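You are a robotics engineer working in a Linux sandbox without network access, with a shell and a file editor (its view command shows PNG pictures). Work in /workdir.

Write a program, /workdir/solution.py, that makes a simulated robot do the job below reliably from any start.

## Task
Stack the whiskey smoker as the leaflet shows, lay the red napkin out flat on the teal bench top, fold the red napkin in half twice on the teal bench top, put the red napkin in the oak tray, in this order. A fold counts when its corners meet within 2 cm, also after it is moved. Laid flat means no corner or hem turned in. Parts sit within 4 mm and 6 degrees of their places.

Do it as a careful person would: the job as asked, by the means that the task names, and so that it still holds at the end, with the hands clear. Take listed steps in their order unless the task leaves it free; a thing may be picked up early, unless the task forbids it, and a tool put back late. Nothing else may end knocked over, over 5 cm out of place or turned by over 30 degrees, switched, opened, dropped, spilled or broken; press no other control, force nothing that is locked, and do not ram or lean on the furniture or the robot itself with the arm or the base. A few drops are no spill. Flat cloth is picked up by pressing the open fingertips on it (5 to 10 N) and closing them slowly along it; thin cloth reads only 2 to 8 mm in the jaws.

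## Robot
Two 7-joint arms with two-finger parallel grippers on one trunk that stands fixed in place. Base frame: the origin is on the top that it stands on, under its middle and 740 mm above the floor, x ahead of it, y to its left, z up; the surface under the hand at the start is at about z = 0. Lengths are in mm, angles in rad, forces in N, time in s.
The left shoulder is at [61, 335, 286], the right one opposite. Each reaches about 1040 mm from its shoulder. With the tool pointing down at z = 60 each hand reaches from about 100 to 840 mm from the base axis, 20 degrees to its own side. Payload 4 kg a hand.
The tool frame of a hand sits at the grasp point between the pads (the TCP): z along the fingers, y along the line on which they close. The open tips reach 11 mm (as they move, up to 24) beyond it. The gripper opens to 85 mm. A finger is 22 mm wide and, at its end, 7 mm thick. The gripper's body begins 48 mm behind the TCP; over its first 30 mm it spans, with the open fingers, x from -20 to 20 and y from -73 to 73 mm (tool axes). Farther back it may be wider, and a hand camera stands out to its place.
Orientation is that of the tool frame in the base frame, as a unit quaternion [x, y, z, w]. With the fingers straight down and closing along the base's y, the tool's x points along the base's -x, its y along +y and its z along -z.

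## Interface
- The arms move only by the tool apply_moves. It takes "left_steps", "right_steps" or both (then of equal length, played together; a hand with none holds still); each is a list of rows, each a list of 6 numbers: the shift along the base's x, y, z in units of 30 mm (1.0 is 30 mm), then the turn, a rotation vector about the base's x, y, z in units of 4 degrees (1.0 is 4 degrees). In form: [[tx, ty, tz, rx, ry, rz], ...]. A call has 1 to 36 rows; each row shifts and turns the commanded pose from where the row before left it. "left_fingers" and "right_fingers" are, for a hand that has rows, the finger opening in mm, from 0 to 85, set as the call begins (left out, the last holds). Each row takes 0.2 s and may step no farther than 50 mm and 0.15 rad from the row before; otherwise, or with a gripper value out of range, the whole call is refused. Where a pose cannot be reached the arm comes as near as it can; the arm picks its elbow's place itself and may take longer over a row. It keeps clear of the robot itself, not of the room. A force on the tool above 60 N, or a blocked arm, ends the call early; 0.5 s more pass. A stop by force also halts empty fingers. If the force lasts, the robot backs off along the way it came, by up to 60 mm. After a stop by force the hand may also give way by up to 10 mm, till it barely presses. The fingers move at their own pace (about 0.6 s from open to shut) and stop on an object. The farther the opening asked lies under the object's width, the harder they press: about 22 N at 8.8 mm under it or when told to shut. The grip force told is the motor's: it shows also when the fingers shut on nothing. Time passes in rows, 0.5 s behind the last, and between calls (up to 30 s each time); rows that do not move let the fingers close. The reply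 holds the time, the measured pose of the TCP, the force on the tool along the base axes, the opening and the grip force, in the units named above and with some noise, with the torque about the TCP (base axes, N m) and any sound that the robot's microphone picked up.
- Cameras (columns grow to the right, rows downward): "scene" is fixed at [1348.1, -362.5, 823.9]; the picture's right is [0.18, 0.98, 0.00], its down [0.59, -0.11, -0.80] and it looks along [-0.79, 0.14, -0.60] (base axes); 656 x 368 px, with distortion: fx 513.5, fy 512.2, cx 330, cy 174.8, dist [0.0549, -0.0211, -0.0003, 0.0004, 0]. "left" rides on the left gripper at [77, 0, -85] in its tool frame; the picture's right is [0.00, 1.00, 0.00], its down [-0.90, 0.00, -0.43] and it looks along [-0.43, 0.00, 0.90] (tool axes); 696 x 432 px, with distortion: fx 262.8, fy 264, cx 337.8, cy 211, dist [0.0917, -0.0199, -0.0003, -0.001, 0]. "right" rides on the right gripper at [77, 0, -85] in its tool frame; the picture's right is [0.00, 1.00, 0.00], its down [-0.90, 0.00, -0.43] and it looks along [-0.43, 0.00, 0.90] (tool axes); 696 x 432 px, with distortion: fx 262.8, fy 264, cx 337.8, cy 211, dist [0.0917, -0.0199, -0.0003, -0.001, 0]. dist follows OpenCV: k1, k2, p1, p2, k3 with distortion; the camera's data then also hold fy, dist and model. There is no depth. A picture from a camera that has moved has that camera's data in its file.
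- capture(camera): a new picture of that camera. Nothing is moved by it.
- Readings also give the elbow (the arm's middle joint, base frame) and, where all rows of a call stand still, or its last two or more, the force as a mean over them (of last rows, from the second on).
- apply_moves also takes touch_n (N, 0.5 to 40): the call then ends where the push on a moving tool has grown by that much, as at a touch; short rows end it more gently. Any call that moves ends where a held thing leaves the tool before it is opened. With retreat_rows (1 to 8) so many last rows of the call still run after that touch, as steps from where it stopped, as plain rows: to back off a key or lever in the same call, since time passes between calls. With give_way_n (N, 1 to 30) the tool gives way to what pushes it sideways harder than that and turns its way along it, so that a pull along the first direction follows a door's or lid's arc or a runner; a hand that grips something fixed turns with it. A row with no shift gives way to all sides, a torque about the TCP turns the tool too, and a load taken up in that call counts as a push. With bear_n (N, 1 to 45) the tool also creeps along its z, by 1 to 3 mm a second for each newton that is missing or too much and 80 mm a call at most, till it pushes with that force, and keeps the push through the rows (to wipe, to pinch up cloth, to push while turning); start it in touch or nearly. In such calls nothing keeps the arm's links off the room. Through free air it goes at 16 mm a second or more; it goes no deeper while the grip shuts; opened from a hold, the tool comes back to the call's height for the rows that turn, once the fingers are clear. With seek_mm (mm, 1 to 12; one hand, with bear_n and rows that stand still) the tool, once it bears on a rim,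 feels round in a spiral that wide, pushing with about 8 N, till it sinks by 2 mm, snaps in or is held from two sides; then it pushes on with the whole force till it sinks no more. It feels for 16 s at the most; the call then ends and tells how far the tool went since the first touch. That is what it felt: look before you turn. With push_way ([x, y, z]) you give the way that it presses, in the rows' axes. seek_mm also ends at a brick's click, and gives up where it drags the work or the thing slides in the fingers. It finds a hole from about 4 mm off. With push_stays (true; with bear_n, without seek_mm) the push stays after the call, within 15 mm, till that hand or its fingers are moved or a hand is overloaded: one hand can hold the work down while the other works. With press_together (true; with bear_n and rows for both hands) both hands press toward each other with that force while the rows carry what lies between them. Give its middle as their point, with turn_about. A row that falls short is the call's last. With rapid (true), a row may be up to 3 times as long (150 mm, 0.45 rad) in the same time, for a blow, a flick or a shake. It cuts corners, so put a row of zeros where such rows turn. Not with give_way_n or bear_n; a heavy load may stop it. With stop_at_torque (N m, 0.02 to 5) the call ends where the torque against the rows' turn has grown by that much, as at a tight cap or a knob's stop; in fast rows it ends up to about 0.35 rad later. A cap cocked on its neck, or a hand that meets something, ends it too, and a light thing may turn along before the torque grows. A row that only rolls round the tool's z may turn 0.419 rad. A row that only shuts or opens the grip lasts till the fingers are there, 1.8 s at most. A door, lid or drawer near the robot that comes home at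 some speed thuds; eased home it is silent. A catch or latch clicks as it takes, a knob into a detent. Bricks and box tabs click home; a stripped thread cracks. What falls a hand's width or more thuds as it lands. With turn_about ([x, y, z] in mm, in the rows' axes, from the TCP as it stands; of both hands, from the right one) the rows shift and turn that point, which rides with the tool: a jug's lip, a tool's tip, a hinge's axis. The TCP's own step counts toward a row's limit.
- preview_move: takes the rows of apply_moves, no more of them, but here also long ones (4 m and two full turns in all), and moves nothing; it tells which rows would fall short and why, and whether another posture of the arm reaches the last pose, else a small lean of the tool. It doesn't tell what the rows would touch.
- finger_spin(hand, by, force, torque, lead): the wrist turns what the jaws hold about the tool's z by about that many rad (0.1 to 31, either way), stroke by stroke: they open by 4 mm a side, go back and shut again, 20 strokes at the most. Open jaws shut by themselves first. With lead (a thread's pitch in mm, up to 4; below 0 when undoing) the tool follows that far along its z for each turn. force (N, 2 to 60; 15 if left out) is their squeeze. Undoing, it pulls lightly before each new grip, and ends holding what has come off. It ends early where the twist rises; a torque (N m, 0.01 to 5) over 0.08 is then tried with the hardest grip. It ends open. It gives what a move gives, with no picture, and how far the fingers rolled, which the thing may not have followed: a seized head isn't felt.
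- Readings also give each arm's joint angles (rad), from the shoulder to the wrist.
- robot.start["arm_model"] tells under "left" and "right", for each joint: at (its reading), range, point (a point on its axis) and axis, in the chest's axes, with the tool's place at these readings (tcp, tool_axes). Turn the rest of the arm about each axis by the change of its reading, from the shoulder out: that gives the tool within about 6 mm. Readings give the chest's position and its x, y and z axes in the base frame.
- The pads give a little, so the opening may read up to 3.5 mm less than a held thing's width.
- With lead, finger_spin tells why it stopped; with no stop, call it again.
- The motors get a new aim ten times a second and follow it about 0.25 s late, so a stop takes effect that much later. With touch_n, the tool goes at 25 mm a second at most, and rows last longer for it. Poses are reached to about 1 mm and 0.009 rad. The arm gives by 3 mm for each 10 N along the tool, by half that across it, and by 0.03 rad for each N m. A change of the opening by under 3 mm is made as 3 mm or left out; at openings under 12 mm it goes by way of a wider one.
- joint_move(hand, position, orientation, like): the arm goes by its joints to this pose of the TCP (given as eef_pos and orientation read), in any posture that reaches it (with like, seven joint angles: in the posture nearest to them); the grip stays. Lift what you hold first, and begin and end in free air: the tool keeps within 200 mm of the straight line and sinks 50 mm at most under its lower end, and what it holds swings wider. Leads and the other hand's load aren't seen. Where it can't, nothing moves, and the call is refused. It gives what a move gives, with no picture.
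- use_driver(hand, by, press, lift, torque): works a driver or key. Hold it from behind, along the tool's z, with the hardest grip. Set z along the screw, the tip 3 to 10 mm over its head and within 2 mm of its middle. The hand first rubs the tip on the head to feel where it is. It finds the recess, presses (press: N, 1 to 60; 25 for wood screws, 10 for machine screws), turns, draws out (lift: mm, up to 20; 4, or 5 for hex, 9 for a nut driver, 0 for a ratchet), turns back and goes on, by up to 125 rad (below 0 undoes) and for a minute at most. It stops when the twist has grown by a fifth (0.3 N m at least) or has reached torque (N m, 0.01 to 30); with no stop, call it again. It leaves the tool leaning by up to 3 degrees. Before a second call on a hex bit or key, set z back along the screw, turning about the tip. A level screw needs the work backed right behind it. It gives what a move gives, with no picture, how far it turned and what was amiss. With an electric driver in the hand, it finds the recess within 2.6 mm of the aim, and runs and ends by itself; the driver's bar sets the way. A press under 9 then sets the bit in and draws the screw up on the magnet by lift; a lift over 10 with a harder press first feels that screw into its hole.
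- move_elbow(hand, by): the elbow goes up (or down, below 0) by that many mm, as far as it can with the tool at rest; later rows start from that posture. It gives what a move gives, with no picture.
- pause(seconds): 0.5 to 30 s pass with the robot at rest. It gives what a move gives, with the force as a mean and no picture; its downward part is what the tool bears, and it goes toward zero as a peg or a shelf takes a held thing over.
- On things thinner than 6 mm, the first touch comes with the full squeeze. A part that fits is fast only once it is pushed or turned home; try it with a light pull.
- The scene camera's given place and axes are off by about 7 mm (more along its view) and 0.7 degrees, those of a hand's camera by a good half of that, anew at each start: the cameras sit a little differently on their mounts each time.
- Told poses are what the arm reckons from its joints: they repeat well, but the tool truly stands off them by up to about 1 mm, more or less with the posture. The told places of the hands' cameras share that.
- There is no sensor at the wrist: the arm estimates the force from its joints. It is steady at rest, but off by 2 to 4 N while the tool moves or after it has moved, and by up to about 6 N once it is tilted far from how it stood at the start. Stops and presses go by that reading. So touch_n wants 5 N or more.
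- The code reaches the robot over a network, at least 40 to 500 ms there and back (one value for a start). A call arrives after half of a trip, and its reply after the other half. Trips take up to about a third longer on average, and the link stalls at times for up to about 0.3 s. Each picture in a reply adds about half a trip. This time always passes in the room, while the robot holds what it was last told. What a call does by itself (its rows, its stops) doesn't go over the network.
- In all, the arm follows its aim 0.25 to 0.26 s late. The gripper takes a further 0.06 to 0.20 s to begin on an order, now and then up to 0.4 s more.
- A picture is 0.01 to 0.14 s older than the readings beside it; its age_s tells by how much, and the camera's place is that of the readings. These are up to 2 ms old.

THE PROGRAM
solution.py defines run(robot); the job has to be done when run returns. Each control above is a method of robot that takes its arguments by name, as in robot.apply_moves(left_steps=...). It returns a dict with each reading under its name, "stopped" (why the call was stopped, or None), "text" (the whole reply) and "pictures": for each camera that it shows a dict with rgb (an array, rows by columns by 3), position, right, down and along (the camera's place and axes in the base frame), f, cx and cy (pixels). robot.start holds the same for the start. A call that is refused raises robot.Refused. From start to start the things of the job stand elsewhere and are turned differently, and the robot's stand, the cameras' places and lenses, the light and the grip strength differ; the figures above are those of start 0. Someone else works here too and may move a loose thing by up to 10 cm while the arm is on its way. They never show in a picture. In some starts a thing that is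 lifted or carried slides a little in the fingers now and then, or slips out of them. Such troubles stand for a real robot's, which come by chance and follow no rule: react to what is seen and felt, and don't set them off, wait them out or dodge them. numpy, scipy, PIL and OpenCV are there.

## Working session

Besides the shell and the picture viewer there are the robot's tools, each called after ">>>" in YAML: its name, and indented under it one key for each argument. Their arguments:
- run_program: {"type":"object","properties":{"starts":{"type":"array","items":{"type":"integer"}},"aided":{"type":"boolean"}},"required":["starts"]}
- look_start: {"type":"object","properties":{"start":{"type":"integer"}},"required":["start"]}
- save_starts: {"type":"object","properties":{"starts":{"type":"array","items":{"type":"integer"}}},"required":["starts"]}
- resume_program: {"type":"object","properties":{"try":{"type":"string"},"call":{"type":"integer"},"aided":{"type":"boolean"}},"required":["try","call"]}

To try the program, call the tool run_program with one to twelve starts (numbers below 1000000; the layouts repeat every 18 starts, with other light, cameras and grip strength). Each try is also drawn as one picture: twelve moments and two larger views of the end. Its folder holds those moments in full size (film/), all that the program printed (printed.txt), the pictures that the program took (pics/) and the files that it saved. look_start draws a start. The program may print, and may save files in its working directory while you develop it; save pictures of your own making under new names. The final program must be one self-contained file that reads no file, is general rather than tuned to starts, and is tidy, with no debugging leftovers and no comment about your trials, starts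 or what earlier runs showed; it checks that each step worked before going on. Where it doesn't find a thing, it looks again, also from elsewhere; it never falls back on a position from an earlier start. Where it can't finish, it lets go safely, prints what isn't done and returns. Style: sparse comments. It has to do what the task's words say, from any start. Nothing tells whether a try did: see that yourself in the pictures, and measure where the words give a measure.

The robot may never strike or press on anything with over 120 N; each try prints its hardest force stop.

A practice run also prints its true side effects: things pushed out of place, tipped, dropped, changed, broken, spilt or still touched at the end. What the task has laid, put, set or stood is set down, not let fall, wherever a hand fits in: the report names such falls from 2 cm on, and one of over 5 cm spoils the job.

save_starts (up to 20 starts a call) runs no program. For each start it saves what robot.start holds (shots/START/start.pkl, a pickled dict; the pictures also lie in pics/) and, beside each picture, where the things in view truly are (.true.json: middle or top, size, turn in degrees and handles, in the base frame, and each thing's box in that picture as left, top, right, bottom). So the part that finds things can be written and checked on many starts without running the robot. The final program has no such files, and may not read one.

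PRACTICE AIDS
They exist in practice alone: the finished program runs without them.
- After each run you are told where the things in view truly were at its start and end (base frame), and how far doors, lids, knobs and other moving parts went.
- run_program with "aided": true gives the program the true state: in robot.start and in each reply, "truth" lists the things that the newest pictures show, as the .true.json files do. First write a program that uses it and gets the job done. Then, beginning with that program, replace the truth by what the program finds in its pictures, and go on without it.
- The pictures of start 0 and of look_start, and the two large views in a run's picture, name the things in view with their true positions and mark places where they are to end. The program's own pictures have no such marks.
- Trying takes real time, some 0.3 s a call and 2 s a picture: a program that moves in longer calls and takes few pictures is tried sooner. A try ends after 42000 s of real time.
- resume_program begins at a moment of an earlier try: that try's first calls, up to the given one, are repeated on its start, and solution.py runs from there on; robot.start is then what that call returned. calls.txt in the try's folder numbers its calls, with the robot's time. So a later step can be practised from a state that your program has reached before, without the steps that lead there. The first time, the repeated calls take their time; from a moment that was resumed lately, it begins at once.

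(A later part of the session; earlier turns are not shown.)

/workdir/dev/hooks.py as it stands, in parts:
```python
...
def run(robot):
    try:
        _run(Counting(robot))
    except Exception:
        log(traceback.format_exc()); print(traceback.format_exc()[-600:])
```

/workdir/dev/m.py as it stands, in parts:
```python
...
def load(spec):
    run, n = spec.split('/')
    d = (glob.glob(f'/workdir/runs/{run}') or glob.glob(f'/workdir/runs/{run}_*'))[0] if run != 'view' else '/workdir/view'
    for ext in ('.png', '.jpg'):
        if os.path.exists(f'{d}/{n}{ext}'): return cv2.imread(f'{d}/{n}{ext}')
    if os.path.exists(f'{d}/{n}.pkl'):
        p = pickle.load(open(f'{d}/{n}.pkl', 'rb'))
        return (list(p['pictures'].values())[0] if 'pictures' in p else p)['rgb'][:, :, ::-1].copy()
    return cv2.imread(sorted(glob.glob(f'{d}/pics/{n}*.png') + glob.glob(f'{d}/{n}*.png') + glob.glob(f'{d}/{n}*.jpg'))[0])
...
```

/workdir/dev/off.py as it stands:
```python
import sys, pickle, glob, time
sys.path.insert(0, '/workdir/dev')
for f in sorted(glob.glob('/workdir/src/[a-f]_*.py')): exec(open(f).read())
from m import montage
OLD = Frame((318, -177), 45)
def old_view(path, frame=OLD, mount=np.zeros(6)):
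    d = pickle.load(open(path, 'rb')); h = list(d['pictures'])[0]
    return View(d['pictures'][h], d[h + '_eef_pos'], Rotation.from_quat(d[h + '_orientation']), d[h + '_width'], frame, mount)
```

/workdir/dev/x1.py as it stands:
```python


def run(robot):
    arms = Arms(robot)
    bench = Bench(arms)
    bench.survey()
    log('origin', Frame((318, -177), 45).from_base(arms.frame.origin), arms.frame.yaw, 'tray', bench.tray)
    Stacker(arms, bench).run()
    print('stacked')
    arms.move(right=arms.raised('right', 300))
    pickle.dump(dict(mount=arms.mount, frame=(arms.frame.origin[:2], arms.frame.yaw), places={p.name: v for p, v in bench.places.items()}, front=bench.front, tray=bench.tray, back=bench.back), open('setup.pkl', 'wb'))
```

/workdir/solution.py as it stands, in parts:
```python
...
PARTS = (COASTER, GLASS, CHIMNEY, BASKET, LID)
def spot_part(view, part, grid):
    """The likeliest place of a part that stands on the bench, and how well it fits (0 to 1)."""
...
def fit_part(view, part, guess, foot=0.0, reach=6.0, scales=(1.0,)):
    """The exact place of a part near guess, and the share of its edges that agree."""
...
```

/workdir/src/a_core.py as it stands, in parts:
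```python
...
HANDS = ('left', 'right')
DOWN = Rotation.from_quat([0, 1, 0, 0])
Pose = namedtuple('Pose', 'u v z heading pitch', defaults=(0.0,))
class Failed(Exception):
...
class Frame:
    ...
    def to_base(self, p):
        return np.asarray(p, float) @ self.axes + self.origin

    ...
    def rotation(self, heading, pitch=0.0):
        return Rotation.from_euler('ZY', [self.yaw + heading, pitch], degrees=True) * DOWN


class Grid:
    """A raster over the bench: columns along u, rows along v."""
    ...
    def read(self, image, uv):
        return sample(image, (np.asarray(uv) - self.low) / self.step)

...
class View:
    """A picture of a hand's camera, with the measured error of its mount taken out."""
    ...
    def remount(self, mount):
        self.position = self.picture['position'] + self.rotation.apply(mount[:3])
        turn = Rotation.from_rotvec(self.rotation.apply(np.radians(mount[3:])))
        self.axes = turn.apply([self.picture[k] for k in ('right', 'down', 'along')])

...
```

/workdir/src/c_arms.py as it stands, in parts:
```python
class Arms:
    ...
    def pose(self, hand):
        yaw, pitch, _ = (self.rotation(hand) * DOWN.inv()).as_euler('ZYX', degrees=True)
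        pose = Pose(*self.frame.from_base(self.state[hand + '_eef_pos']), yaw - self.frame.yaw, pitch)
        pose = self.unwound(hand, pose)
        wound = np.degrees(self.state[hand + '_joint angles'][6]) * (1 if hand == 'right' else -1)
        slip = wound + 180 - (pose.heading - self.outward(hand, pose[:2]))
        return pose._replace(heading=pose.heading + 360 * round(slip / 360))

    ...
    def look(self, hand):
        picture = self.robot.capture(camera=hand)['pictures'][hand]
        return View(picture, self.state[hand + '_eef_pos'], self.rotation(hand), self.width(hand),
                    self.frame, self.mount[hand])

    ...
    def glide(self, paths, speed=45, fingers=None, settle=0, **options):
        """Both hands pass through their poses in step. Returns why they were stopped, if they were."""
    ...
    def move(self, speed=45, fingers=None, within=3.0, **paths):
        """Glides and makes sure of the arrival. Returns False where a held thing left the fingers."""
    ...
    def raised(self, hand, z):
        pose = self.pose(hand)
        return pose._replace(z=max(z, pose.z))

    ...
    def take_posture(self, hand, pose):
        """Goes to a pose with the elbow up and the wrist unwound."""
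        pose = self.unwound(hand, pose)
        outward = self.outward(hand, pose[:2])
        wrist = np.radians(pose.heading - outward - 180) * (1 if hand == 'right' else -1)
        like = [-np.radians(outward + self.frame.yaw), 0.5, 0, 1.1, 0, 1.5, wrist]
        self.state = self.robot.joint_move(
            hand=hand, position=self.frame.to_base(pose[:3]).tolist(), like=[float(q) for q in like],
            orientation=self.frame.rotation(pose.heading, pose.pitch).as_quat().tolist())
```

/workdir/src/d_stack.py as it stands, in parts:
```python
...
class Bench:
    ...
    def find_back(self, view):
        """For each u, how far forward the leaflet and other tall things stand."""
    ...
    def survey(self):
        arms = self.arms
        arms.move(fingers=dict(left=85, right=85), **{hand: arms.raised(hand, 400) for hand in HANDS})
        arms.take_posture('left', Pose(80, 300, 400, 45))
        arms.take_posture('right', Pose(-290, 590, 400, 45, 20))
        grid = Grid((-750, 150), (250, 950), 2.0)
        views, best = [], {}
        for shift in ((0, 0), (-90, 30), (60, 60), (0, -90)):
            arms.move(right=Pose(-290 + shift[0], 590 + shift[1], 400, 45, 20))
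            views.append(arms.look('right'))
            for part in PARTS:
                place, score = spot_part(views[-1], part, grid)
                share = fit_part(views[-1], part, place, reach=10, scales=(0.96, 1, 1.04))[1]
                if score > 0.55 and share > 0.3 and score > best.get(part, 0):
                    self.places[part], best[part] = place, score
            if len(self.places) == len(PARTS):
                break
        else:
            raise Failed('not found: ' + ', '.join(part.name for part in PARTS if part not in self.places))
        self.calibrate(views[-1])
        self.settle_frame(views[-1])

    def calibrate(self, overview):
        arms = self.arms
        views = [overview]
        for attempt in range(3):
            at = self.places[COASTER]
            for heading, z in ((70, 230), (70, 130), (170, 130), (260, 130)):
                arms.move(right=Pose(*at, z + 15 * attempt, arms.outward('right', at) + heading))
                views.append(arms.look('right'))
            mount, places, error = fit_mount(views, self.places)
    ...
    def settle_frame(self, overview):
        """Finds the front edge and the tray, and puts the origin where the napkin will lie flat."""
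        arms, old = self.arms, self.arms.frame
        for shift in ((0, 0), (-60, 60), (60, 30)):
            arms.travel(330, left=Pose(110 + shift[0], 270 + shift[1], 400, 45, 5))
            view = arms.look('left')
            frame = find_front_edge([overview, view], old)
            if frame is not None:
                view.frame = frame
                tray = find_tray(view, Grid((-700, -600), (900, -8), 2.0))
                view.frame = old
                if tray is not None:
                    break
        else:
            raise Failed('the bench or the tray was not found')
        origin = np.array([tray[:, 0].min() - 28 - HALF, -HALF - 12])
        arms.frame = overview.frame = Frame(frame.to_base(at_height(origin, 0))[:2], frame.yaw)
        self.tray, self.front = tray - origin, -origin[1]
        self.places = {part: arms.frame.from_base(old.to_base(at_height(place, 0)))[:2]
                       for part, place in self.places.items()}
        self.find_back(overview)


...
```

>>> run_program:
  starts: [1,4,10,14,17,9]

```text
start 1: the program ran to its end; ended at 6 s after 3 calls; force stops 0; side effects: none; picture: runs/020_start1/film.png
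truly, at the start (base frame, mm): slate coaster middle [656.0, -227.0, 9.0], turned 155.0 degrees; tasting glass middle [729.0, -394.0, 33.0], turned 121.0 degrees; smoker chimney middle [650.0, -440.0, 18.0], turned 133.0 degrees; chip basket middle [570.0, -326.0, 12.0], turned 152.0 degrees; smoker lid middle [516.0, -246.0, 16.0], turned 134.0 degrees; red napkin middle [398.0, -69.0, 21.0], its own corners [[453.0, -134.0, 1.0], [340.0, -124.0, 1.0], [337.0, 47.0, 1.0], [497.0, -27.0, 1.0]], 31% lying open; teal bench top top [318.0, -177.0, 0.0], turned 135.0 degrees; tray top [173.0, 152.0, 6.0], turned 135.0 degrees; leaflet middle [406.0, -484.0, 133.0], turned 150.0 degrees; oak tray middle [173.0, 152.0, 13.0], turned 135.0 degrees
truly, at the end (base frame, mm): slate coaster middle [656.0, -227.0, 9.0], turned 155.0 degrees; tasting glass middle [729.0, -394.0, 33.0], turned 121.0 degrees; smoker chimney middle [650.0, -440.0, 18.0], turned 133.0 degrees; chip basket middle [570.0, -326.0, 12.0], turned 152.0 degrees; smoker lid middle [516.0, -246.0, 16.0], turned 134.0 degrees; red napkin middle [398.0, -69.0, 21.0], its own corners [[453.0, -134.0, 1.0], [340.0, -124.0, 1.0], [337.0, 47.0, 1.0], [497.0, -27.0, 1.0]], 31% lying open; teal bench top top [318.0, -177.0, 0.0], turned 135.0 degrees; tray top [173.0, 152.0, 6.0], turned 135.0 degrees; leaflet middle [406.0, -484.0, 133.0], turned 150.0 degrees; oak tray middle [173.0, 152.0, 13.0], turned 135.0 degrees
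st(), like=[float(q) for q in like],
        ^^^^^^^^^^^^^^^^^^^^^^^^^^^^^^^^^^^^^^^^^^^^^^^^^^^^^^^^^^^^^^^^^^^^^^^^^^^^^^^^^^^^^^^^^
        orientation=self.frame.rotation(pose.heading, pose.pitch).as_quat().tolist())
        ^^^^^^^^^^^^^^^^^^^^^^^^^^^^^^^^^^^^^^^^^^^^^^^^^^^^^^^^^^^^^^^^^^^^^^^^^^^^^
  File "solution.py", line 773, in g
    out = f(**k)
           ~~~~~~~~~~~~^^
Refused: it found no way there; nothing moved

start 4: the program ran to its end; ended at 5 s after 3 calls; force stops 0; side effects: none; picture: runs/020_start4/film.png
truly, at the start (base frame, mm): slate coaster middle [608.0, -103.0, 9.0], turned 152.0 degrees; tasting glass middle [677.0, -320.0, 33.0], turned 103.0 degrees; smoker chimney middle [632.0, -406.0, 18.0], turned 133.0 degrees; chip basket middle [544.0, -330.0, 12.0], turned 156.0 degrees; smoker lid middle [520.0, -261.0, 16.0], turned 128.0 degrees; red napkin middle [398.0, -69.0, 21.0], its own corners [[453.0, -134.0, 1.0], [340.0, -124.0, 1.0], [337.0, 47.0, 1.0], [497.0, -27.0, 1.0]], 31% lying open; teal bench top top [318.0, -177.0, 0.0], turned 135.0 degrees; tray top [173.0, 152.0, 6.0], turned 135.0 degrees; leaflet middle [463.0, -500.0, 133.0], turned 138.0 degrees
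truly, at the end (base frame, mm): slate coaster middle [608.0, -103.0, 9.0], turned 152.0 degrees; tasting glass middle [677.0, -320.0, 33.0], turned 103.0 degrees; smoker chimney middle [632.0, -406.0, 18.0], turned 133.0 degrees; chip basket middle [544.0, -330.0, 12.0], turned 156.0 degrees; smoker lid middle [520.0, -261.0, 16.0], turned 128.0 degrees; red napkin middle [398.0, -69.0, 21.0], its own corners [[453.0, -134.0, 1.0], [340.0, -124.0, 1.0], [337.0, 47.0, 1.0], [497.0, -27.0, 1.0]], 31% lying open; teal bench top top [318.0, -177.0, 0.0], turned 135.0 degrees; tray top [173.0, 152.0, 6.0], turned 135.0 degrees; leaflet middle [463.0, -500.0, 133.0], turned 138.0 degrees; oak tray middle [173.0, 152.0, 13.0], turned 135.0 degrees
st(), like=[float(q) for q in like],
        ^^^^^^^^^^^^^^^^^^^^^^^^^^^^^^^^^^^^^^^^^^^^^^^^^^^^^^^^^^^^^^^^^^^^^^^^^^^^^^^^^^^^^^^^^
        orientation=self.frame.rotation(pose.heading, pose.pitch).as_quat().tolist())
        ^^^^^^^^^^^^^^^^^^^^^^^^^^^^^^^^^^^^^^^^^^^^^^^^^^^^^^^^^^^^^^^^^^^^^^^^^^^^^
  File "solution.py", line 773, in g
    out = f(**k)
           ~~~~~~~~~~~~^^
Refused: it found no way there; nothing moved

start 10: the program ran to its end; ended at 5 s after 3 calls; force stops 0; side effects: none; picture: runs/020_start10/film.png
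truly, at the start (base frame, mm): slate coaster middle [613.0, -176.0, 9.0], turned 108.0 degrees; tasting glass middle [786.0, -241.0, 33.0], turned 147.0 degrees; smoker chimney middle [659.0, -411.0, 18.0], turned 167.0 degrees; chip basket middle [532.0, -369.0, 12.0], turned 110.0 degrees; smoker lid middle [495.0, -277.0, 16.0], turned 148.0 degrees; red napkin middle [398.0, -69.0, 21.0], its own corners [[453.0, -134.0, 1.0], [340.0, -124.0, 1.0], [337.0, 47.0, 1.0], [497.0, -27.0, 1.0]], 31% lying open; teal bench top top [318.0, -177.0, 0.0], turned 135.0 degrees; tray top [173.0, 152.0, 6.0], turned 135.0 degrees; leaflet middle [440.0, -507.0, 133.0], turned 127.0 degrees
truly, at the end (base frame, mm): slate coaster middle [613.0, -176.0, 9.0], turned 108.0 degrees; tasting glass middle [786.0, -241.0, 33.0], turned 147.0 degrees; smoker chimney middle [659.0, -411.0, 18.0], turned 167.0 degrees; chip basket middle [532.0, -369.0, 12.0], turned 110.0 degrees; smoker lid middle [495.0, -277.0, 16.0], turned 148.0 degrees; red napkin middle [398.0, -69.0, 21.0], its own corners [[453.0, -134.0, 1.0], [340.0, -124.0, 1.0], [337.0, 47.0, 1.0], [497.0, -27.0, 1.0]], 31% lying open; teal bench top top [318.0, -177.0, 0.0], turned 135.0 degrees; tray top [173.0, 152.0, 6.0], turned 135.0 degrees; leaflet middle [440.0, -507.0, 133.0], turned 127.0 degrees; oak tray middle [173.0, 152.0, 13.0], turned 135.0 degrees
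st(), like=[float(q) for q in like],
        ^^^^^^^^^^^^^^^^^^^^^^^^^^^^^^^^^^^^^^^^^^^^^^^^^^^^^^^^^^^^^^^^^^^^^^^^^^^^^^^^^^^^^^^^^
        orientation=self.frame.rotation(pose.heading, pose.pitch).as_quat().tolist())
        ^^^^^^^^^^^^^^^^^^^^^^^^^^^^^^^^^^^^^^^^^^^^^^^^^^^^^^^^^^^^^^^^^^^^^^^^^^^^^
  File "solution.py", line 773, in g
    out = f(**k)
           ~~~~~~~~~~~~^^
Refused: it found no way there; nothing moved

start 14: the program ran to its end; ended at 10 s after 6 calls; force stops 0; side effects: none; picture: runs/020_start14/film.png
truly, at the start (base frame, mm): slate coaster middle [576.0, -206.0, 9.0], turned 142.0 degrees; tasting glass middle [658.0, -335.0, 33.0], turned 131.0 degrees; smoker chimney middle [486.0, -413.0, 18.0], turned 116.0 degrees; chip basket middle [397.0, -351.0, 12.0], turned 155.0 degrees; smoker lid middle [453.0, -259.0, 16.0], turned 112.0 degrees; red napkin middle [398.0, -69.0, 21.0], its own corners [[453.0, -134.0, 1.0], [340.0, -124.0, 1.0], [337.0, 47.0, 1.0], [497.0, -27.0, 1.0]], 31% lying open; teal bench top top [318.0, -177.0, 0.0], turned 135.0 degrees; tray top [173.0, 152.0, 6.0], turned 135.0 degrees; leaflet middle [396.0, -550.0, 133.0], turned 135.0 degrees
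truly, at the end (base frame, mm): slate coaster middle [576.0, -206.0, 9.0], turned 142.0 degrees; tasting glass middle [658.0, -335.0, 33.0], turned 131.0 degrees; smoker chimney middle [486.0, -413.0, 18.0], turned 116.0 degrees; chip basket middle [397.0, -351.0, 12.0], turned 155.0 degrees; smoker lid middle [453.0, -259.0, 16.0], turned 112.0 degrees; red napkin middle [398.0, -69.0, 21.0], its own corners [[453.0, -134.0, 1.0], [340.0, -124.0, 1.0], [337.0, 47.0, 1.0], [497.0, -27.0, 1.0]], 31% lying open; teal bench top top [318.0, -177.0, 0.0], turned 135.0 degrees; tray top [173.0, 152.0, 6.0], turned 135.0 degrees; leaflet middle [396.0, -550.0, 133.0], turned 135.0 degrees; oak tray middle [173.0, 152.0, 13.0], turned 135.0 degrees
st(), like=[float(q) for q in like],
        ^^^^^^^^^^^^^^^^^^^^^^^^^^^^^^^^^^^^^^^^^^^^^^^^^^^^^^^^^^^^^^^^^^^^^^^^^^^^^^^^^^^^^^^^^
        orientation=self.frame.rotation(pose.heading, pose.pitch).as_quat().tolist())
        ^^^^^^^^^^^^^^^^^^^^^^^^^^^^^^^^^^^^^^^^^^^^^^^^^^^^^^^^^^^^^^^^^^^^^^^^^^^^^
  File "solution.py", line 773, in g
    out = f(**k)
           ~~~~~~~~~~~~^^
Refused: it found no way there; nothing moved

start 17: the program ran to its end; ended at 5 s after 3 calls; force stops 0; side effects: none; picture: runs/020_start17/film.png
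truly, at the start (base frame, mm): slate coaster middle [623.0, -128.0, 9.0], turned 158.0 degrees; tasting glass middle [736.0, -229.0, 33.0], turned 124.0 degrees; smoker chimney middle [683.0, -404.0, 18.0], turned 156.0 degrees; chip basket middle [641.0, -323.0, 12.0], turned 97.0 degrees; smoker lid middle [551.0, -269.0, 16.0], turned 104.0 degrees; red napkin middle [398.0, -69.0, 21.0], its own corners [[453.0, -134.0, 1.0], [340.0, -124.0, 1.0], [337.0, 47.0, 1.0], [497.0, -27.0, 1.0]], 31% lying open; teal bench top top [318.0, -177.0, 0.0], turned 135.0 degrees; tray top [173.0, 152.0, 6.0], turned 135.0 degrees; leaflet middle [413.0, -463.0, 133.0], turned 128.0 degrees; oak tray middle [173.0, 152.0, 13.0], turned 135.0 degrees
truly, at the end (base frame, mm): slate coaster middle [623.0, -128.0, 9.0], turned 158.0 degrees; tasting glass middle [736.0, -229.0, 33.0], turned 124.0 degrees; smoker chimney middle [683.0, -404.0, 18.0], turned 156.0 degrees; chip basket middle [641.0, -323.0, 12.0], turned 97.0 degrees; smoker lid middle [551.0, -269.0, 16.0], turned 104.0 degrees; red napkin middle [398.0, -69.0, 21.0], its own corners [[453.0, -134.0, 1.0], [340.0, -124.0, 1.0], [337.0, 47.0, 1.0], [497.0, -27.0, 1.0]], 31% lying open; teal bench top top [318.0, -177.0, 0.0], turned 135.0 degrees; tray top [173.0, 152.0, 6.0], turned 135.0 degrees; leaflet middle [413.0, -463.0, 133.0], turned 128.0 degrees; oak tray middle [173.0, 152.0, 13.0], turned 135.0 degrees
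st(), like=[float(q) for q in like],
        ^^^^^^^^^^^^^^^^^^^^^^^^^^^^^^^^^^^^^^^^^^^^^^^^^^^^^^^^^^^^^^^^^^^^^^^^^^^^^^^^^^^^^^^^^
        orientation=self.frame.rotation(pose.heading, pose.pitch).as_quat().tolist())
        ^^^^^^^^^^^^^^^^^^^^^^^^^^^^^^^^^^^^^^^^^^^^^^^^^^^^^^^^^^^^^^^^^^^^^^^^^^^^^
  File "solution.py", line 773, in g
    out = f(**k)
           ~~~~~~~~~~~~^^
Refused: it found no way there; nothing moved

start 9: the program ran to its end; ended at 6 s after 3 calls; force stops 0; side effects: none; picture: runs/020_start9/film.png
truly, at the start (base frame, mm): slate coaster middle [608.0, -182.0, 9.0], turned 149.0 degrees; tasting glass middle [710.0, -270.0, 33.0], turned 125.0 degrees; smoker chimney middle [676.0, -435.0, 18.0], turned 150.0 degrees; chip basket middle [588.0, -384.0, 12.0], turned 102.0 degrees; smoker lid middle [518.0, -325.0, 16.0], turned 137.0 degrees; red napkin middle [398.0, -69.0, 21.0], its own corners [[453.0, -134.0, 1.0], [340.0, -124.0, 1.0], [337.0, 47.0, 1.0], [497.0, -27.0, 1.0]], 31% lying open; teal bench top top [318.0, -177.0, 0.0], turned 135.0 degrees; tray top [173.0, 152.0, 6.0], turned 135.0 degrees; leaflet middle [444.0, -537.0, 133.0], turned 119.0 degrees
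truly, at the end (base frame, mm): slate coaster middle [608.0, -182.0, 9.0], turned 149.0 degrees; tasting glass middle [710.0, -270.0, 33.0], turned 125.0 degrees; smoker chimney middle [676.0, -435.0, 18.0], turned 150.0 degrees; chip basket middle [588.0, -384.0, 12.0], turned 102.0 degrees; smoker lid middle [518.0, -325.0, 16.0], turned 137.0 degrees; red napkin middle [398.0, -69.0, 21.0], its own corners [[453.0, -134.0, 1.0], [340.0, -124.0, 1.0], [337.0, 47.0, 1.0], [497.0, -27.0, 1.0]], 31% lying open; teal bench top top [318.0, -177.0, 0.0], turned 135.0 degrees; tray top [173.0, 152.0, 6.0], turned 135.0 degrees; leaflet middle [444.0, -537.0, 133.0], turned 119.0 degrees; oak tray middle [173.0, 152.0, 13.0], turned 135.0 degrees
st(), like=[float(q) for q in like],
        ^^^^^^^^^^^^^^^^^^^^^^^^^^^^^^^^^^^^^^^^^^^^^^^^^^^^^^^^^^^^^^^^^^^^^^^^^^^^^^^^^^^^^^^^^
        orientation=self.frame.rotation(pose.heading, pose.pitch).as_quat().tolist())
        ^^^^^^^^^^^^^^^^^^^^^^^^^^^^^^^^^^^^^^^^^^^^^^^^^^^^^^^^^^^^^^^^^^^^^^^^^^^^^
  File "solution.py", line 773, in g
    out = f(**k)
           ~~~~~~~~~~~~^^
Refused: it found no way there; nothing moved
```

```bash
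cd /workdir; for s in 1 4 14; do grep -E '^ #|take_posture\(' runs/020_start$s/log.txt; done; python3 - <<'E'
import pickle,numpy as np
d=pickle.load(open('shots/0/start.pkl','rb')); print(d['arm_model']['left'])
E
```

```text
 #1 t2 l(36.0 458.1 400.2 h0 p-0) w85.2 g0 Fz-0 r(-291.4 355.2 400.3 h360 p0) w85.2 g0 Fz-0  
 #2 t5 l(79.7 299.6 400.5 h45 p-0) w85.2 g0 Fz-0  
    arms.take_posture('right', Pose(-290, 590, 400, 45, 20))
 #1 t1 l(-7.4 542.9 400.2 h0 p0) w85.1 g0 Fz-0 r(-449.9 528.1 400.5 h0 p-0) w85.1 g0 Fz0  
 #2 t5 l(80.1 299.8 400.3 h45 p-0) w85.1 g0 Fz-2  
    arms.take_posture('right', Pose(-290, 590, 400, 45, 20))
 #1 t1 l(-39.7 541.6 387.2 h0 p-0) w85.3 g0 Fz-0 r(-563.6 467.2 399.8 h0 p0) w85.3 g0 Fz-1  
 #2 t3 l(-40.2 540.9 389.1 h0 p-0) w85.3 g0 Fz-0 r(-562.6 466.4 399.8 h0 p0) w85.3 g0 Fz0  
 #3 t4 l(-38.9 540.5 391.4 h0 p-0) w85.3 g0 Fz-0 r(-563.7 467.1 399.7 h0 p0) w85.3 g0 Fz0  
 #4 t5 l(-38.8 540.3 393.2 h0 p-0) w85.3 g0 Fz-0 r(-563.4 467.5 400.3 h0 p0) w85.3 g0 Fz-0  
 #5 t9 l(79.7 300.0 399.9 h45 p-0) w85.3 g0 Fz0  
    arms.take_posture('right', Pose(-290, 590, 400, 45, 20))
{'at': [0.21118, 0.69866, -0.66829, 1.06256, 0.4105, 1.50203, 2.35654], 'range': [[-3.05433, 3.05433], [-2.19911, 2.19911], [-3.05433, 3.05433], [0.03491, 2.53073], [-3.05433, 3.05433], [-2.04204, 2.04204], [-3.05433, 3.05433]], 'point': [[60.0, 330.0, -128.3], [61.1, 335.3, 0.0], [194.8, 313.1, 161.1], [323.1, 280.5, 324.7], [466.2, 129.3, 313.0], [540.9, 54.5, 305.8], [540.7, 54.3, 138.3]], 'axis': [[0.0, 0.0, -1.0], [0.2096, 0.9778, 0.0], [0.6289, -0.1348, 0.7657], [0.6284, 0.668, -0.3986], [0.7059, -0.705, -0.0685], [0.7066, 0.7076, -0.0004], [-0.0001, -0.0005, -1.0]], 'slides': [False, False, False, False, False, False, False], 'tcp': [540.7, 54.2, -3.7], 'tool_axes': [[-1.0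, -0.0003, 0.0001], [-0.0003, 1.0, -0.0005], [-0.0001, -0.0005, -1.0]]}
```

```bash
cd /workdir; python3 - <<'E'
s=open('src/c_arms.py').read()
s=s.replace('''        wrist = np.radians(pose.heading - outward - 180) * (1 if hand == 'right' else -1)
        like = [-np.radians(outward + self.frame.yaw), 0.5, 0, 1.1, 0, 1.5, wrist]
        self.state = self.robot.joint_move(
            hand=hand, position=self.frame.to_base(pose[:3]).tolist(), like=[float(q) for q in like],
            orientation=self.frame.rotation(pose.heading, pose.pitch).as_quat().tolist())
''','''        swing, wrist = np.radians([outward + self.frame.yaw, pose.heading - outward - 180]) * MIRROR[hand]
        try:
            self.state = self.robot.joint_move(
                hand=hand, position=self.frame.to_base(pose[:3]).tolist(),
                orientation=self.frame.rotation(pose.heading, pose.pitch).as_quat().tolist(),
                like=[float(swing), 0.5, 0.0, 1.1, 0.0, 1.5, float(wrist)])
        except self.robot.Refused:
            self.move(**{hand: pose})
            self.state = self.robot.move_elbow(hand=hand, by=200)
''').replace("* (1 if hand == 'right' else -1)","* MIRROR[hand]")
open('src/c_arms.py','w').write(s)
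s=open('src/a_core.py').read()
s=s.replace("DOWN = Rot","MIRROR = {'left': -1, 'right': 1}\nDOWN = Rot")
open('src/a_core.py','w').write(s)
s=open('src/d_stack.py').read()
a=s.index("        arms.move(fingers=dict(left=85, right=85)"); b=s.index("    def calibrate")
s=s[:a]+'''        arms.glide({hand: [arms.raised(hand, 380)] for hand in HANDS}, fingers=dict(left=85, right=85))
        arms.take_posture('left', Pose(80, 300, 400, 45))
        arms.take_posture('right', Pose(-290, 590, 400, 45))
        grid = Grid((-750, 150), (250, 950), 2.0)
        views, best = [], {}
        for pose in (Pose(-290, 590, 400, 45), Pose(-300, 520, 380, 45, 12), Pose(-400, 600, 380, 45, 5),
                     Pose(-200, 620, 360, 45), Pose(-300, 450, 380, 45, 12)):
            arms.move(right=pose)
            views.append(arms.look('right'))
            for part in PARTS:
                place, score = spot_part(views[-1], part, grid)
                share = fit_part(views[-1], part, place, reach=10, scales=(0.96, 1, 1.04))[1]
                if score > 0.55 and share > 0.3 and score > best.get(part, 0):
                    self.places[part], best[part] = place, score
            if len(self.places) == len(PARTS) and len(views) > 1:
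                break
        else:
            raise Failed('not found: ' + ', '.join(part.name for part in PARTS if part not in self.places))
        self.calibrate(views[0])
        views[1].remount(arms.mount['right'])
        self.settle_frame(views[0])
        views[1].frame = arms.frame
        self.find_back(views[1])

'''+s[b:]
s=s.replace("        self.find_back(overview)\n","").replace("arms.frame = overview.frame = Frame","arms.frame = Frame")
open('src/d_stack.py','w').write(s)
s=open('dev/hooks.py').read()
s=s.replace("print(traceback.format_exc()[-600:])","print(traceback.format_exc()[-150:])")
open('dev/hooks.py','w').write(s)
E
cat src/[a-d]_*.py dev/x1.py dev/hooks.py > solution.py
```

```text
(no output)
```

>>> run_program:
  starts: [1,10,17]
  aided: true

```text
start 1: the program ran to its end; ended at 57 s after 24 calls; force stops 0; side effects: none; picture: runs/021_start1/film.png
truly, at the start (base frame, mm): slate coaster middle [656.0, -227.0, 9.0], turned 155.0 degrees; tasting glass middle [729.0, -394.0, 33.0], turned 121.0 degrees; smoker chimney middle [650.0, -440.0, 18.0], turned 133.0 degrees; chip basket middle [570.0, -326.0, 12.0], turned 152.0 degrees; smoker lid middle [516.0, -246.0, 16.0], turned 134.0 degrees; red napkin middle [398.0, -69.0, 21.0], its own corners [[453.0, -134.0, 1.0], [340.0, -124.0, 1.0], [337.0, 47.0, 1.0], [497.0, -27.0, 1.0]], 31% lying open; teal bench top top [318.0, -177.0, 0.0], turned 135.0 degrees; tray top [173.0, 152.0, 6.0], turned 135.0 degrees; leaflet middle [406.0, -484.0, 133.0], turned 150.0 degrees; oak tray middle [173.0, 152.0, 13.0], turned 135.0 degrees
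truly, at the end (base frame, mm): slate coaster middle [656.0, -227.0, 9.0], turned 155.0 degrees; tasting glass middle [729.0, -394.0, 33.0], turned 121.0 degrees; smoker chimney middle [650.0, -440.0, 18.0], turned 133.0 degrees; chip basket middle [570.0, -326.0, 12.0], turned 152.0 degrees; smoker lid middle [516.0, -246.0, 16.0], turned 134.0 degrees; red napkin middle [398.0, -69.0, 21.0], its own corners [[453.0, -134.0, 1.0], [340.0, -124.0, 1.0], [337.0, 47.0, 1.0], [497.0, -27.0, 1.0]], 31% lying open; teal bench top top [318.0, -177.0, 0.0], turned 135.0 degrees; tray top [173.0, 152.0, 6.0], turned 135.0 degrees
^^^^^^^^^^^^^^^^^^^^^^^^
  File "solution.py", line 416, in move
    raise Failed('a pose is out of reach')
<run_path>.Failed: a pose is out of reach

start 10: the program ran to its end; ended at 49 s after 28 calls; force stops 0; side effects: none; picture: runs/021_start10/film.png
truly, at the start (base frame, mm): slate coaster middle [613.0, -176.0, 9.0], turned 108.0 degrees; tasting glass middle [786.0, -241.0, 33.0], turned 147.0 degrees; smoker chimney middle [659.0, -411.0, 18.0], turned 167.0 degrees; chip basket middle [532.0, -369.0, 12.0], turned 110.0 degrees; smoker lid middle [495.0, -277.0, 16.0], turned 148.0 degrees; red napkin middle [398.0, -69.0, 21.0], its own corners [[453.0, -134.0, 1.0], [340.0, -124.0, 1.0], [337.0, 47.0, 1.0], [497.0, -27.0, 1.0]], 31% lying open; teal bench top top [318.0, -177.0, 0.0], turned 135.0 degrees; tray top [173.0, 152.0, 6.0], turned 135.0 degrees; leaflet middle [440.0, -507.0, 133.0], turned 127.0 degrees
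truly, at the end (base frame, mm): slate coaster middle [613.0, -176.0, 9.0], turned 108.0 degrees; tasting glass middle [786.0, -241.0, 33.0], turned 147.0 degrees; smoker chimney middle [659.0, -411.0, 18.0], turned 167.0 degrees; chip basket middle [532.0, -369.0, 12.0], turned 110.0 degrees; smoker lid middle [495.0, -277.0, 16.0], turned 148.0 degrees; red napkin middle [398.0, -69.0, 21.0], its own corners [[453.0, -134.0, 1.0], [340.0, -124.0, 1.0], [337.0, 47.0, 1.0], [497.0, -27.0, 1.0]], 31% lying open; teal bench top top [318.0, -177.0, 0.0], turned 135.0 degrees; tray top [173.0, 152.0, 6.0], turned 135.0 degrees; leaflet middle [440.0, -507.0, 133.0], turned 127.0 degrees
on.py", line 587, in calibrate
    raise Failed('the left camera could not be calibrated')
<run_path>.Failed: the left camera could not be calibrated

start 17: the program ran to its end; ended at 41 s after 28 calls; force stops 0; side effects: none; picture: runs/021_start17/film.png
truly, at the start (base frame, mm): slate coaster middle [623.0, -128.0, 9.0], turned 158.0 degrees; tasting glass middle [736.0, -229.0, 33.0], turned 124.0 degrees; smoker chimney middle [683.0, -404.0, 18.0], turned 156.0 degrees; chip basket middle [641.0, -323.0, 12.0], turned 97.0 degrees; smoker lid middle [551.0, -269.0, 16.0], turned 104.0 degrees; red napkin middle [398.0, -69.0, 21.0], its own corners [[453.0, -134.0, 1.0], [340.0, -124.0, 1.0], [337.0, 47.0, 1.0], [497.0, -27.0, 1.0]], 31% lying open; teal bench top top [318.0, -177.0, 0.0], turned 135.0 degrees; tray top [173.0, 152.0, 6.0], turned 135.0 degrees; leaflet middle [413.0, -463.0, 133.0], turned 128.0 degrees; oak tray middle [173.0, 152.0, 13.0], turned 135.0 degrees
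truly, at the end (base frame, mm): slate coaster middle [623.0, -128.0, 9.0], turned 158.0 degrees; tasting glass middle [736.0, -229.0, 33.0], turned 124.0 degrees; smoker chimney middle [683.0, -404.0, 18.0], turned 156.0 degrees; chip basket middle [641.0, -323.0, 12.0], turned 97.0 degrees; smoker lid middle [551.0, -269.0, 16.0], turned 104.0 degrees; red napkin middle [398.0, -69.0, 21.0], its own corners [[453.0, -134.0, 1.0], [340.0, -124.0, 1.0], [337.0, 47.0, 1.0], [497.0, -27.0, 1.0]], 31% lying open; teal bench top top [318.0, -177.0, 0.0], turned 135.0 degrees; tray top [173.0, 152.0, 6.0], turned 135.0 degrees
on.py", line 587, in calibrate
    raise Failed('the left camera could not be calibrated')
<run_path>.Failed: the left camera could not be calibrated
```

```bash
cd /workdir; cut -c1-150 runs/021_start1/log.txt | grep -v '^    ' | head -34; cut -c1-150 runs/021_start17/log.txt | grep -v '^    '| sed -n 12,32p; cat >> dev/off.py <<'E'
def rdir(run): return (glob.glob(f'/workdir/runs/{run}') or glob.glob(f'/workdir/runs/{run}_*'))[0]
def load(run, n):
    d = pickle.load(open(f'{rdir(run)}/v{n:03d}.pkl', 'rb')); p = d['picture']; p['rgb'] = cv2.imdecode(p['rgb'], 1)
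    v = View(p, d['tcp'], Rotation.from_quat(d['quat']), d['width'], Frame(*d['frame']), d['mount']); v.truth = {t['name']: t for t in d['truth']}; v.hand = d['hand']
    return v
def bgr(rgb): return np.uint8(np.clip(rgb[..., ::-1] - 6, 0, 255)).copy()
E
python3 - <<'E'
import re
s=open('/workdir/dev/m.py').read()
s=s.replace("        return (list(p['pictures']","        if 'picture' in p: return cv2.imdecode(p['picture']['rgb'], 1)[:, :, ::-1].copy()\n        return (list(p['pictures']")
open('/workdir/dev/m.py','w').write(s)
E
python3 dev/m.py 2 696x432 021_start17/v007 021_start17/v008 021_start10/v007 021_start10/v008
```

```text
 #1 t1 l(35.7 458.2 380.1 h0 p-0) w85.2 g0 Fz0 r(-292.0 354.9 379.9 h360 p0) w85.2 g0 Fz-2  
 #2 t5 l(80.2 299.7 400.5 h45 p0) w85.2 g0 Fz0  
 #3 t20 r(-289.7 589.6 399.4 h45 p0) w85.2 g0 Fz-1  
 #4 t21 r(-290.1 590.8 399.9 h45 p-0) w85.2 g0 Fz0  
  look right v001 survey
 #6 t23 r(-300.1 519.6 380.6 h45 p12) w85.2 g0 Fz0  
  look right v002 survey
 #8 t27 r(-234.4 652.3 229.8 h79 p-0) w85.2 g0 Fz-1  
  look right v003 calibrate
 #10 t29 r(-233.1 652.0 130.8 h79 p-0) w85.2 g0 Fz2  
  look right v004 calibrate
 #12 t33 r(-234.9 651.6 128.9 h179 p0) w85.2 g0 Fz-1  
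  look right v005 calibrate
 #14 t37 r(-234.3 652.1 130.3 h269 p0) w85.2 g0 Fz-1  
  look right v006 calibrate
mount [-6.4, 1.5, 7.1, -0.0, -0.1, -0.3] err 0.19
 #16 t43 r(-343.9 779.5 330.3 h190 p15) w85.2 g0 Fz-0  
 #17 t47 l(-110.1 532.5 329.0 h61 p-0) w85.2 g0 Fz1  
  look left v007 calibrate
 #19 t49 l(-118.9 542.9 220.7 h61 p-0) w85.2 g0 Fz-0  
  look left v008 calibrate
mount [2.1, 0.2, -1.4, -0.2, -0.1, -0.2] err inf
 #21 t53 l(-111.5 533.7 326.2 h62 p0) w85.2 g0 Fz-2  
 #22 t54 l(-109.5 532.5 334.2 h61 p0) w85.2 g0 Fz-2  
 #23 t56 l(-109.0 531.3 337.6 h62 p0) w85.2 g0 Fz-2  
 #24 t57 l(-108.9 531.2 338.3 h62 p0) w85.2 g0 Fz-2  
Traceback (most recent call last):
  File "solution.py", line 822, in run
  File "solution.py", line 761, in run
  File "solution.py", line 549, in survey
  File "solution.py", line 581, in calibrate
  File "solution.py", line 416, in move
<run_path>.Failed: a pose is out of reach

 #12 t20 r(-128.6 621.7 129.5 h190 p-0) w85.2 g0 Fz0  
  look right v005 calibrate
 #14 t23 r(-128.2 622.1 129.2 h281 p-0) w85.2 g0 Fz1  
  look right v006 calibrate
mount [2.6, 2.3, 0.2, 0.4, -0.0, 0.1] err 0.07
 #16 t28 r(-237.4 753.8 330.1 h200 p15) w85.2 g0 Fz-0  
 #17 t31 l(-19.0 492.7 331.2 h66 p-0) w85.2 g0 Fz-0  
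  look left v007 calibrate
 #19 t32 l(-32.8 507.1 219.2 h66 p0) w85.2 g0 Fz0  
  look left v008 calibrate
mount [-1.7, 0.0, 4.1, -0.4, 0.2, 0.0] err inf
 #21 t35 l(-20.0 492.6 354.2 h66 p0) w85.2 g0 Fz1  
  look left v009 calibrate
 #23 t37 l(-33.3 507.2 246.2 h65 p-0) w85.2 g0 Fz1  
  look left v010 calibrate
mount [-1.6, -1.6, 2.2, -0.7, 0.2, 0.0] err inf
 #25 t39 l(-20.4 491.6 379.5 h66 p0) w85.2 g0 Fz1  
  look left v011 calibrate
 #27 t40 l(-32.9 508.0 269.8 h66 p-0) w85.2 g0 Fz-0  
  look left v012 calibrate
mount [-2.5, -0.2, 2.3, -0.6, 0.3, 0.0] err inf
```

View /workdir/view/a.png

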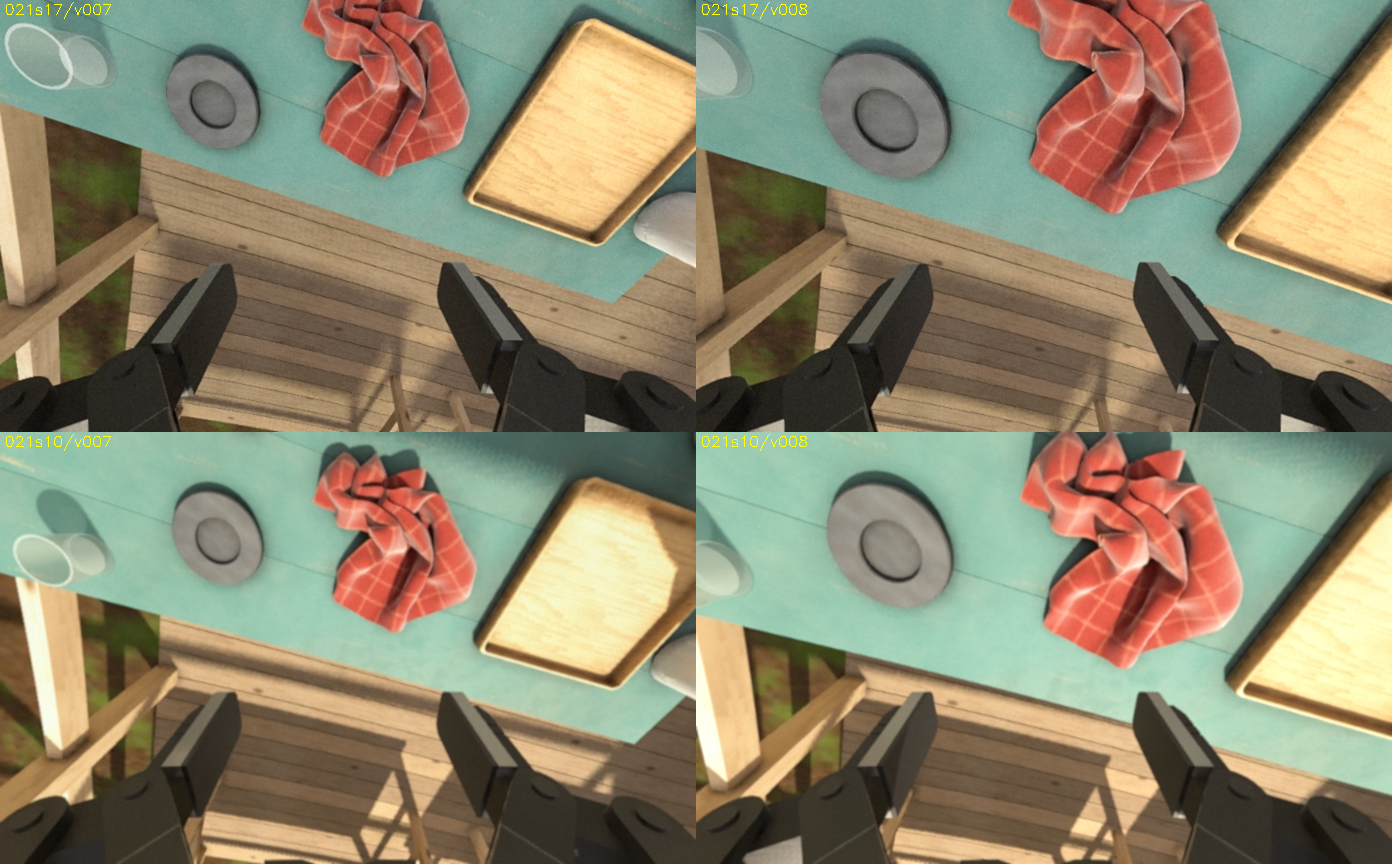

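```bash
cd /workdir; ls; ls src dev runs | head -120; wc -l src/*.py dev/*.py
```

```text
dev
pics
runs
shots
solution.py
src
start0
view
dev:
M019.pkl
e1.py
e10.py
e11.py
e12.py
e13.py
e14.py
e2.py
e3.py
e4.py
e5.py
e6.py
e7.py
e8.py
e9.py
hooks.py
lib0.py
m.py
mont.py
off.py
room.py
t1.py
t2.py
t3.py
t4.py
v.py
x1.py

runs:
002_start6
003_start0
004_start0
005_start0
006_start0
007_start0
008_start0
009_start0
010_start0
011_start0
012_start0
013_start0
014_start0
015_start0
016_start4
017_start0
018_start0
019_start1
019_start10
019_start14
019_start16
019_start17
019_start2
019_start3
019_start4
019_start5
019_start6
019_start8
019_start9
020_start1
020_start10
020_start14
020_start17
020_start4
020_start9
021_start1
021_start10
021_start17

src:
a_core.py
b_parts.py
c_arms.py
d_stack.py
  194 src/a_core.py
  127 src/b_parts.py
  119 src/c_arms.py
  315 src/d_stack.py
   14 dev/e1.py
   10 dev/e10.py
   13 dev/e11.py
   15 dev/e12.py
   28 dev/e13.py
   19 dev/e14.py
   18 dev/e2.py
   16 dev/e3.py
   14 dev/e4.py
   13 dev/e5.py
   15 dev/e6.py
    7 dev/e7.py
    6 dev/e8.py
    9 dev/e9.py
   58 dev/hooks.py
  149 dev/lib0.py
   26 dev/m.py
   14 dev/mont.py
   14 dev/off.py
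   20 dev/room.py
   25 dev/t1.py
   21 dev/t2.py
   18 dev/t3.py
   15 dev/t4.py
   23 dev/v.py
   11 dev/x1.py
 1346 total
```

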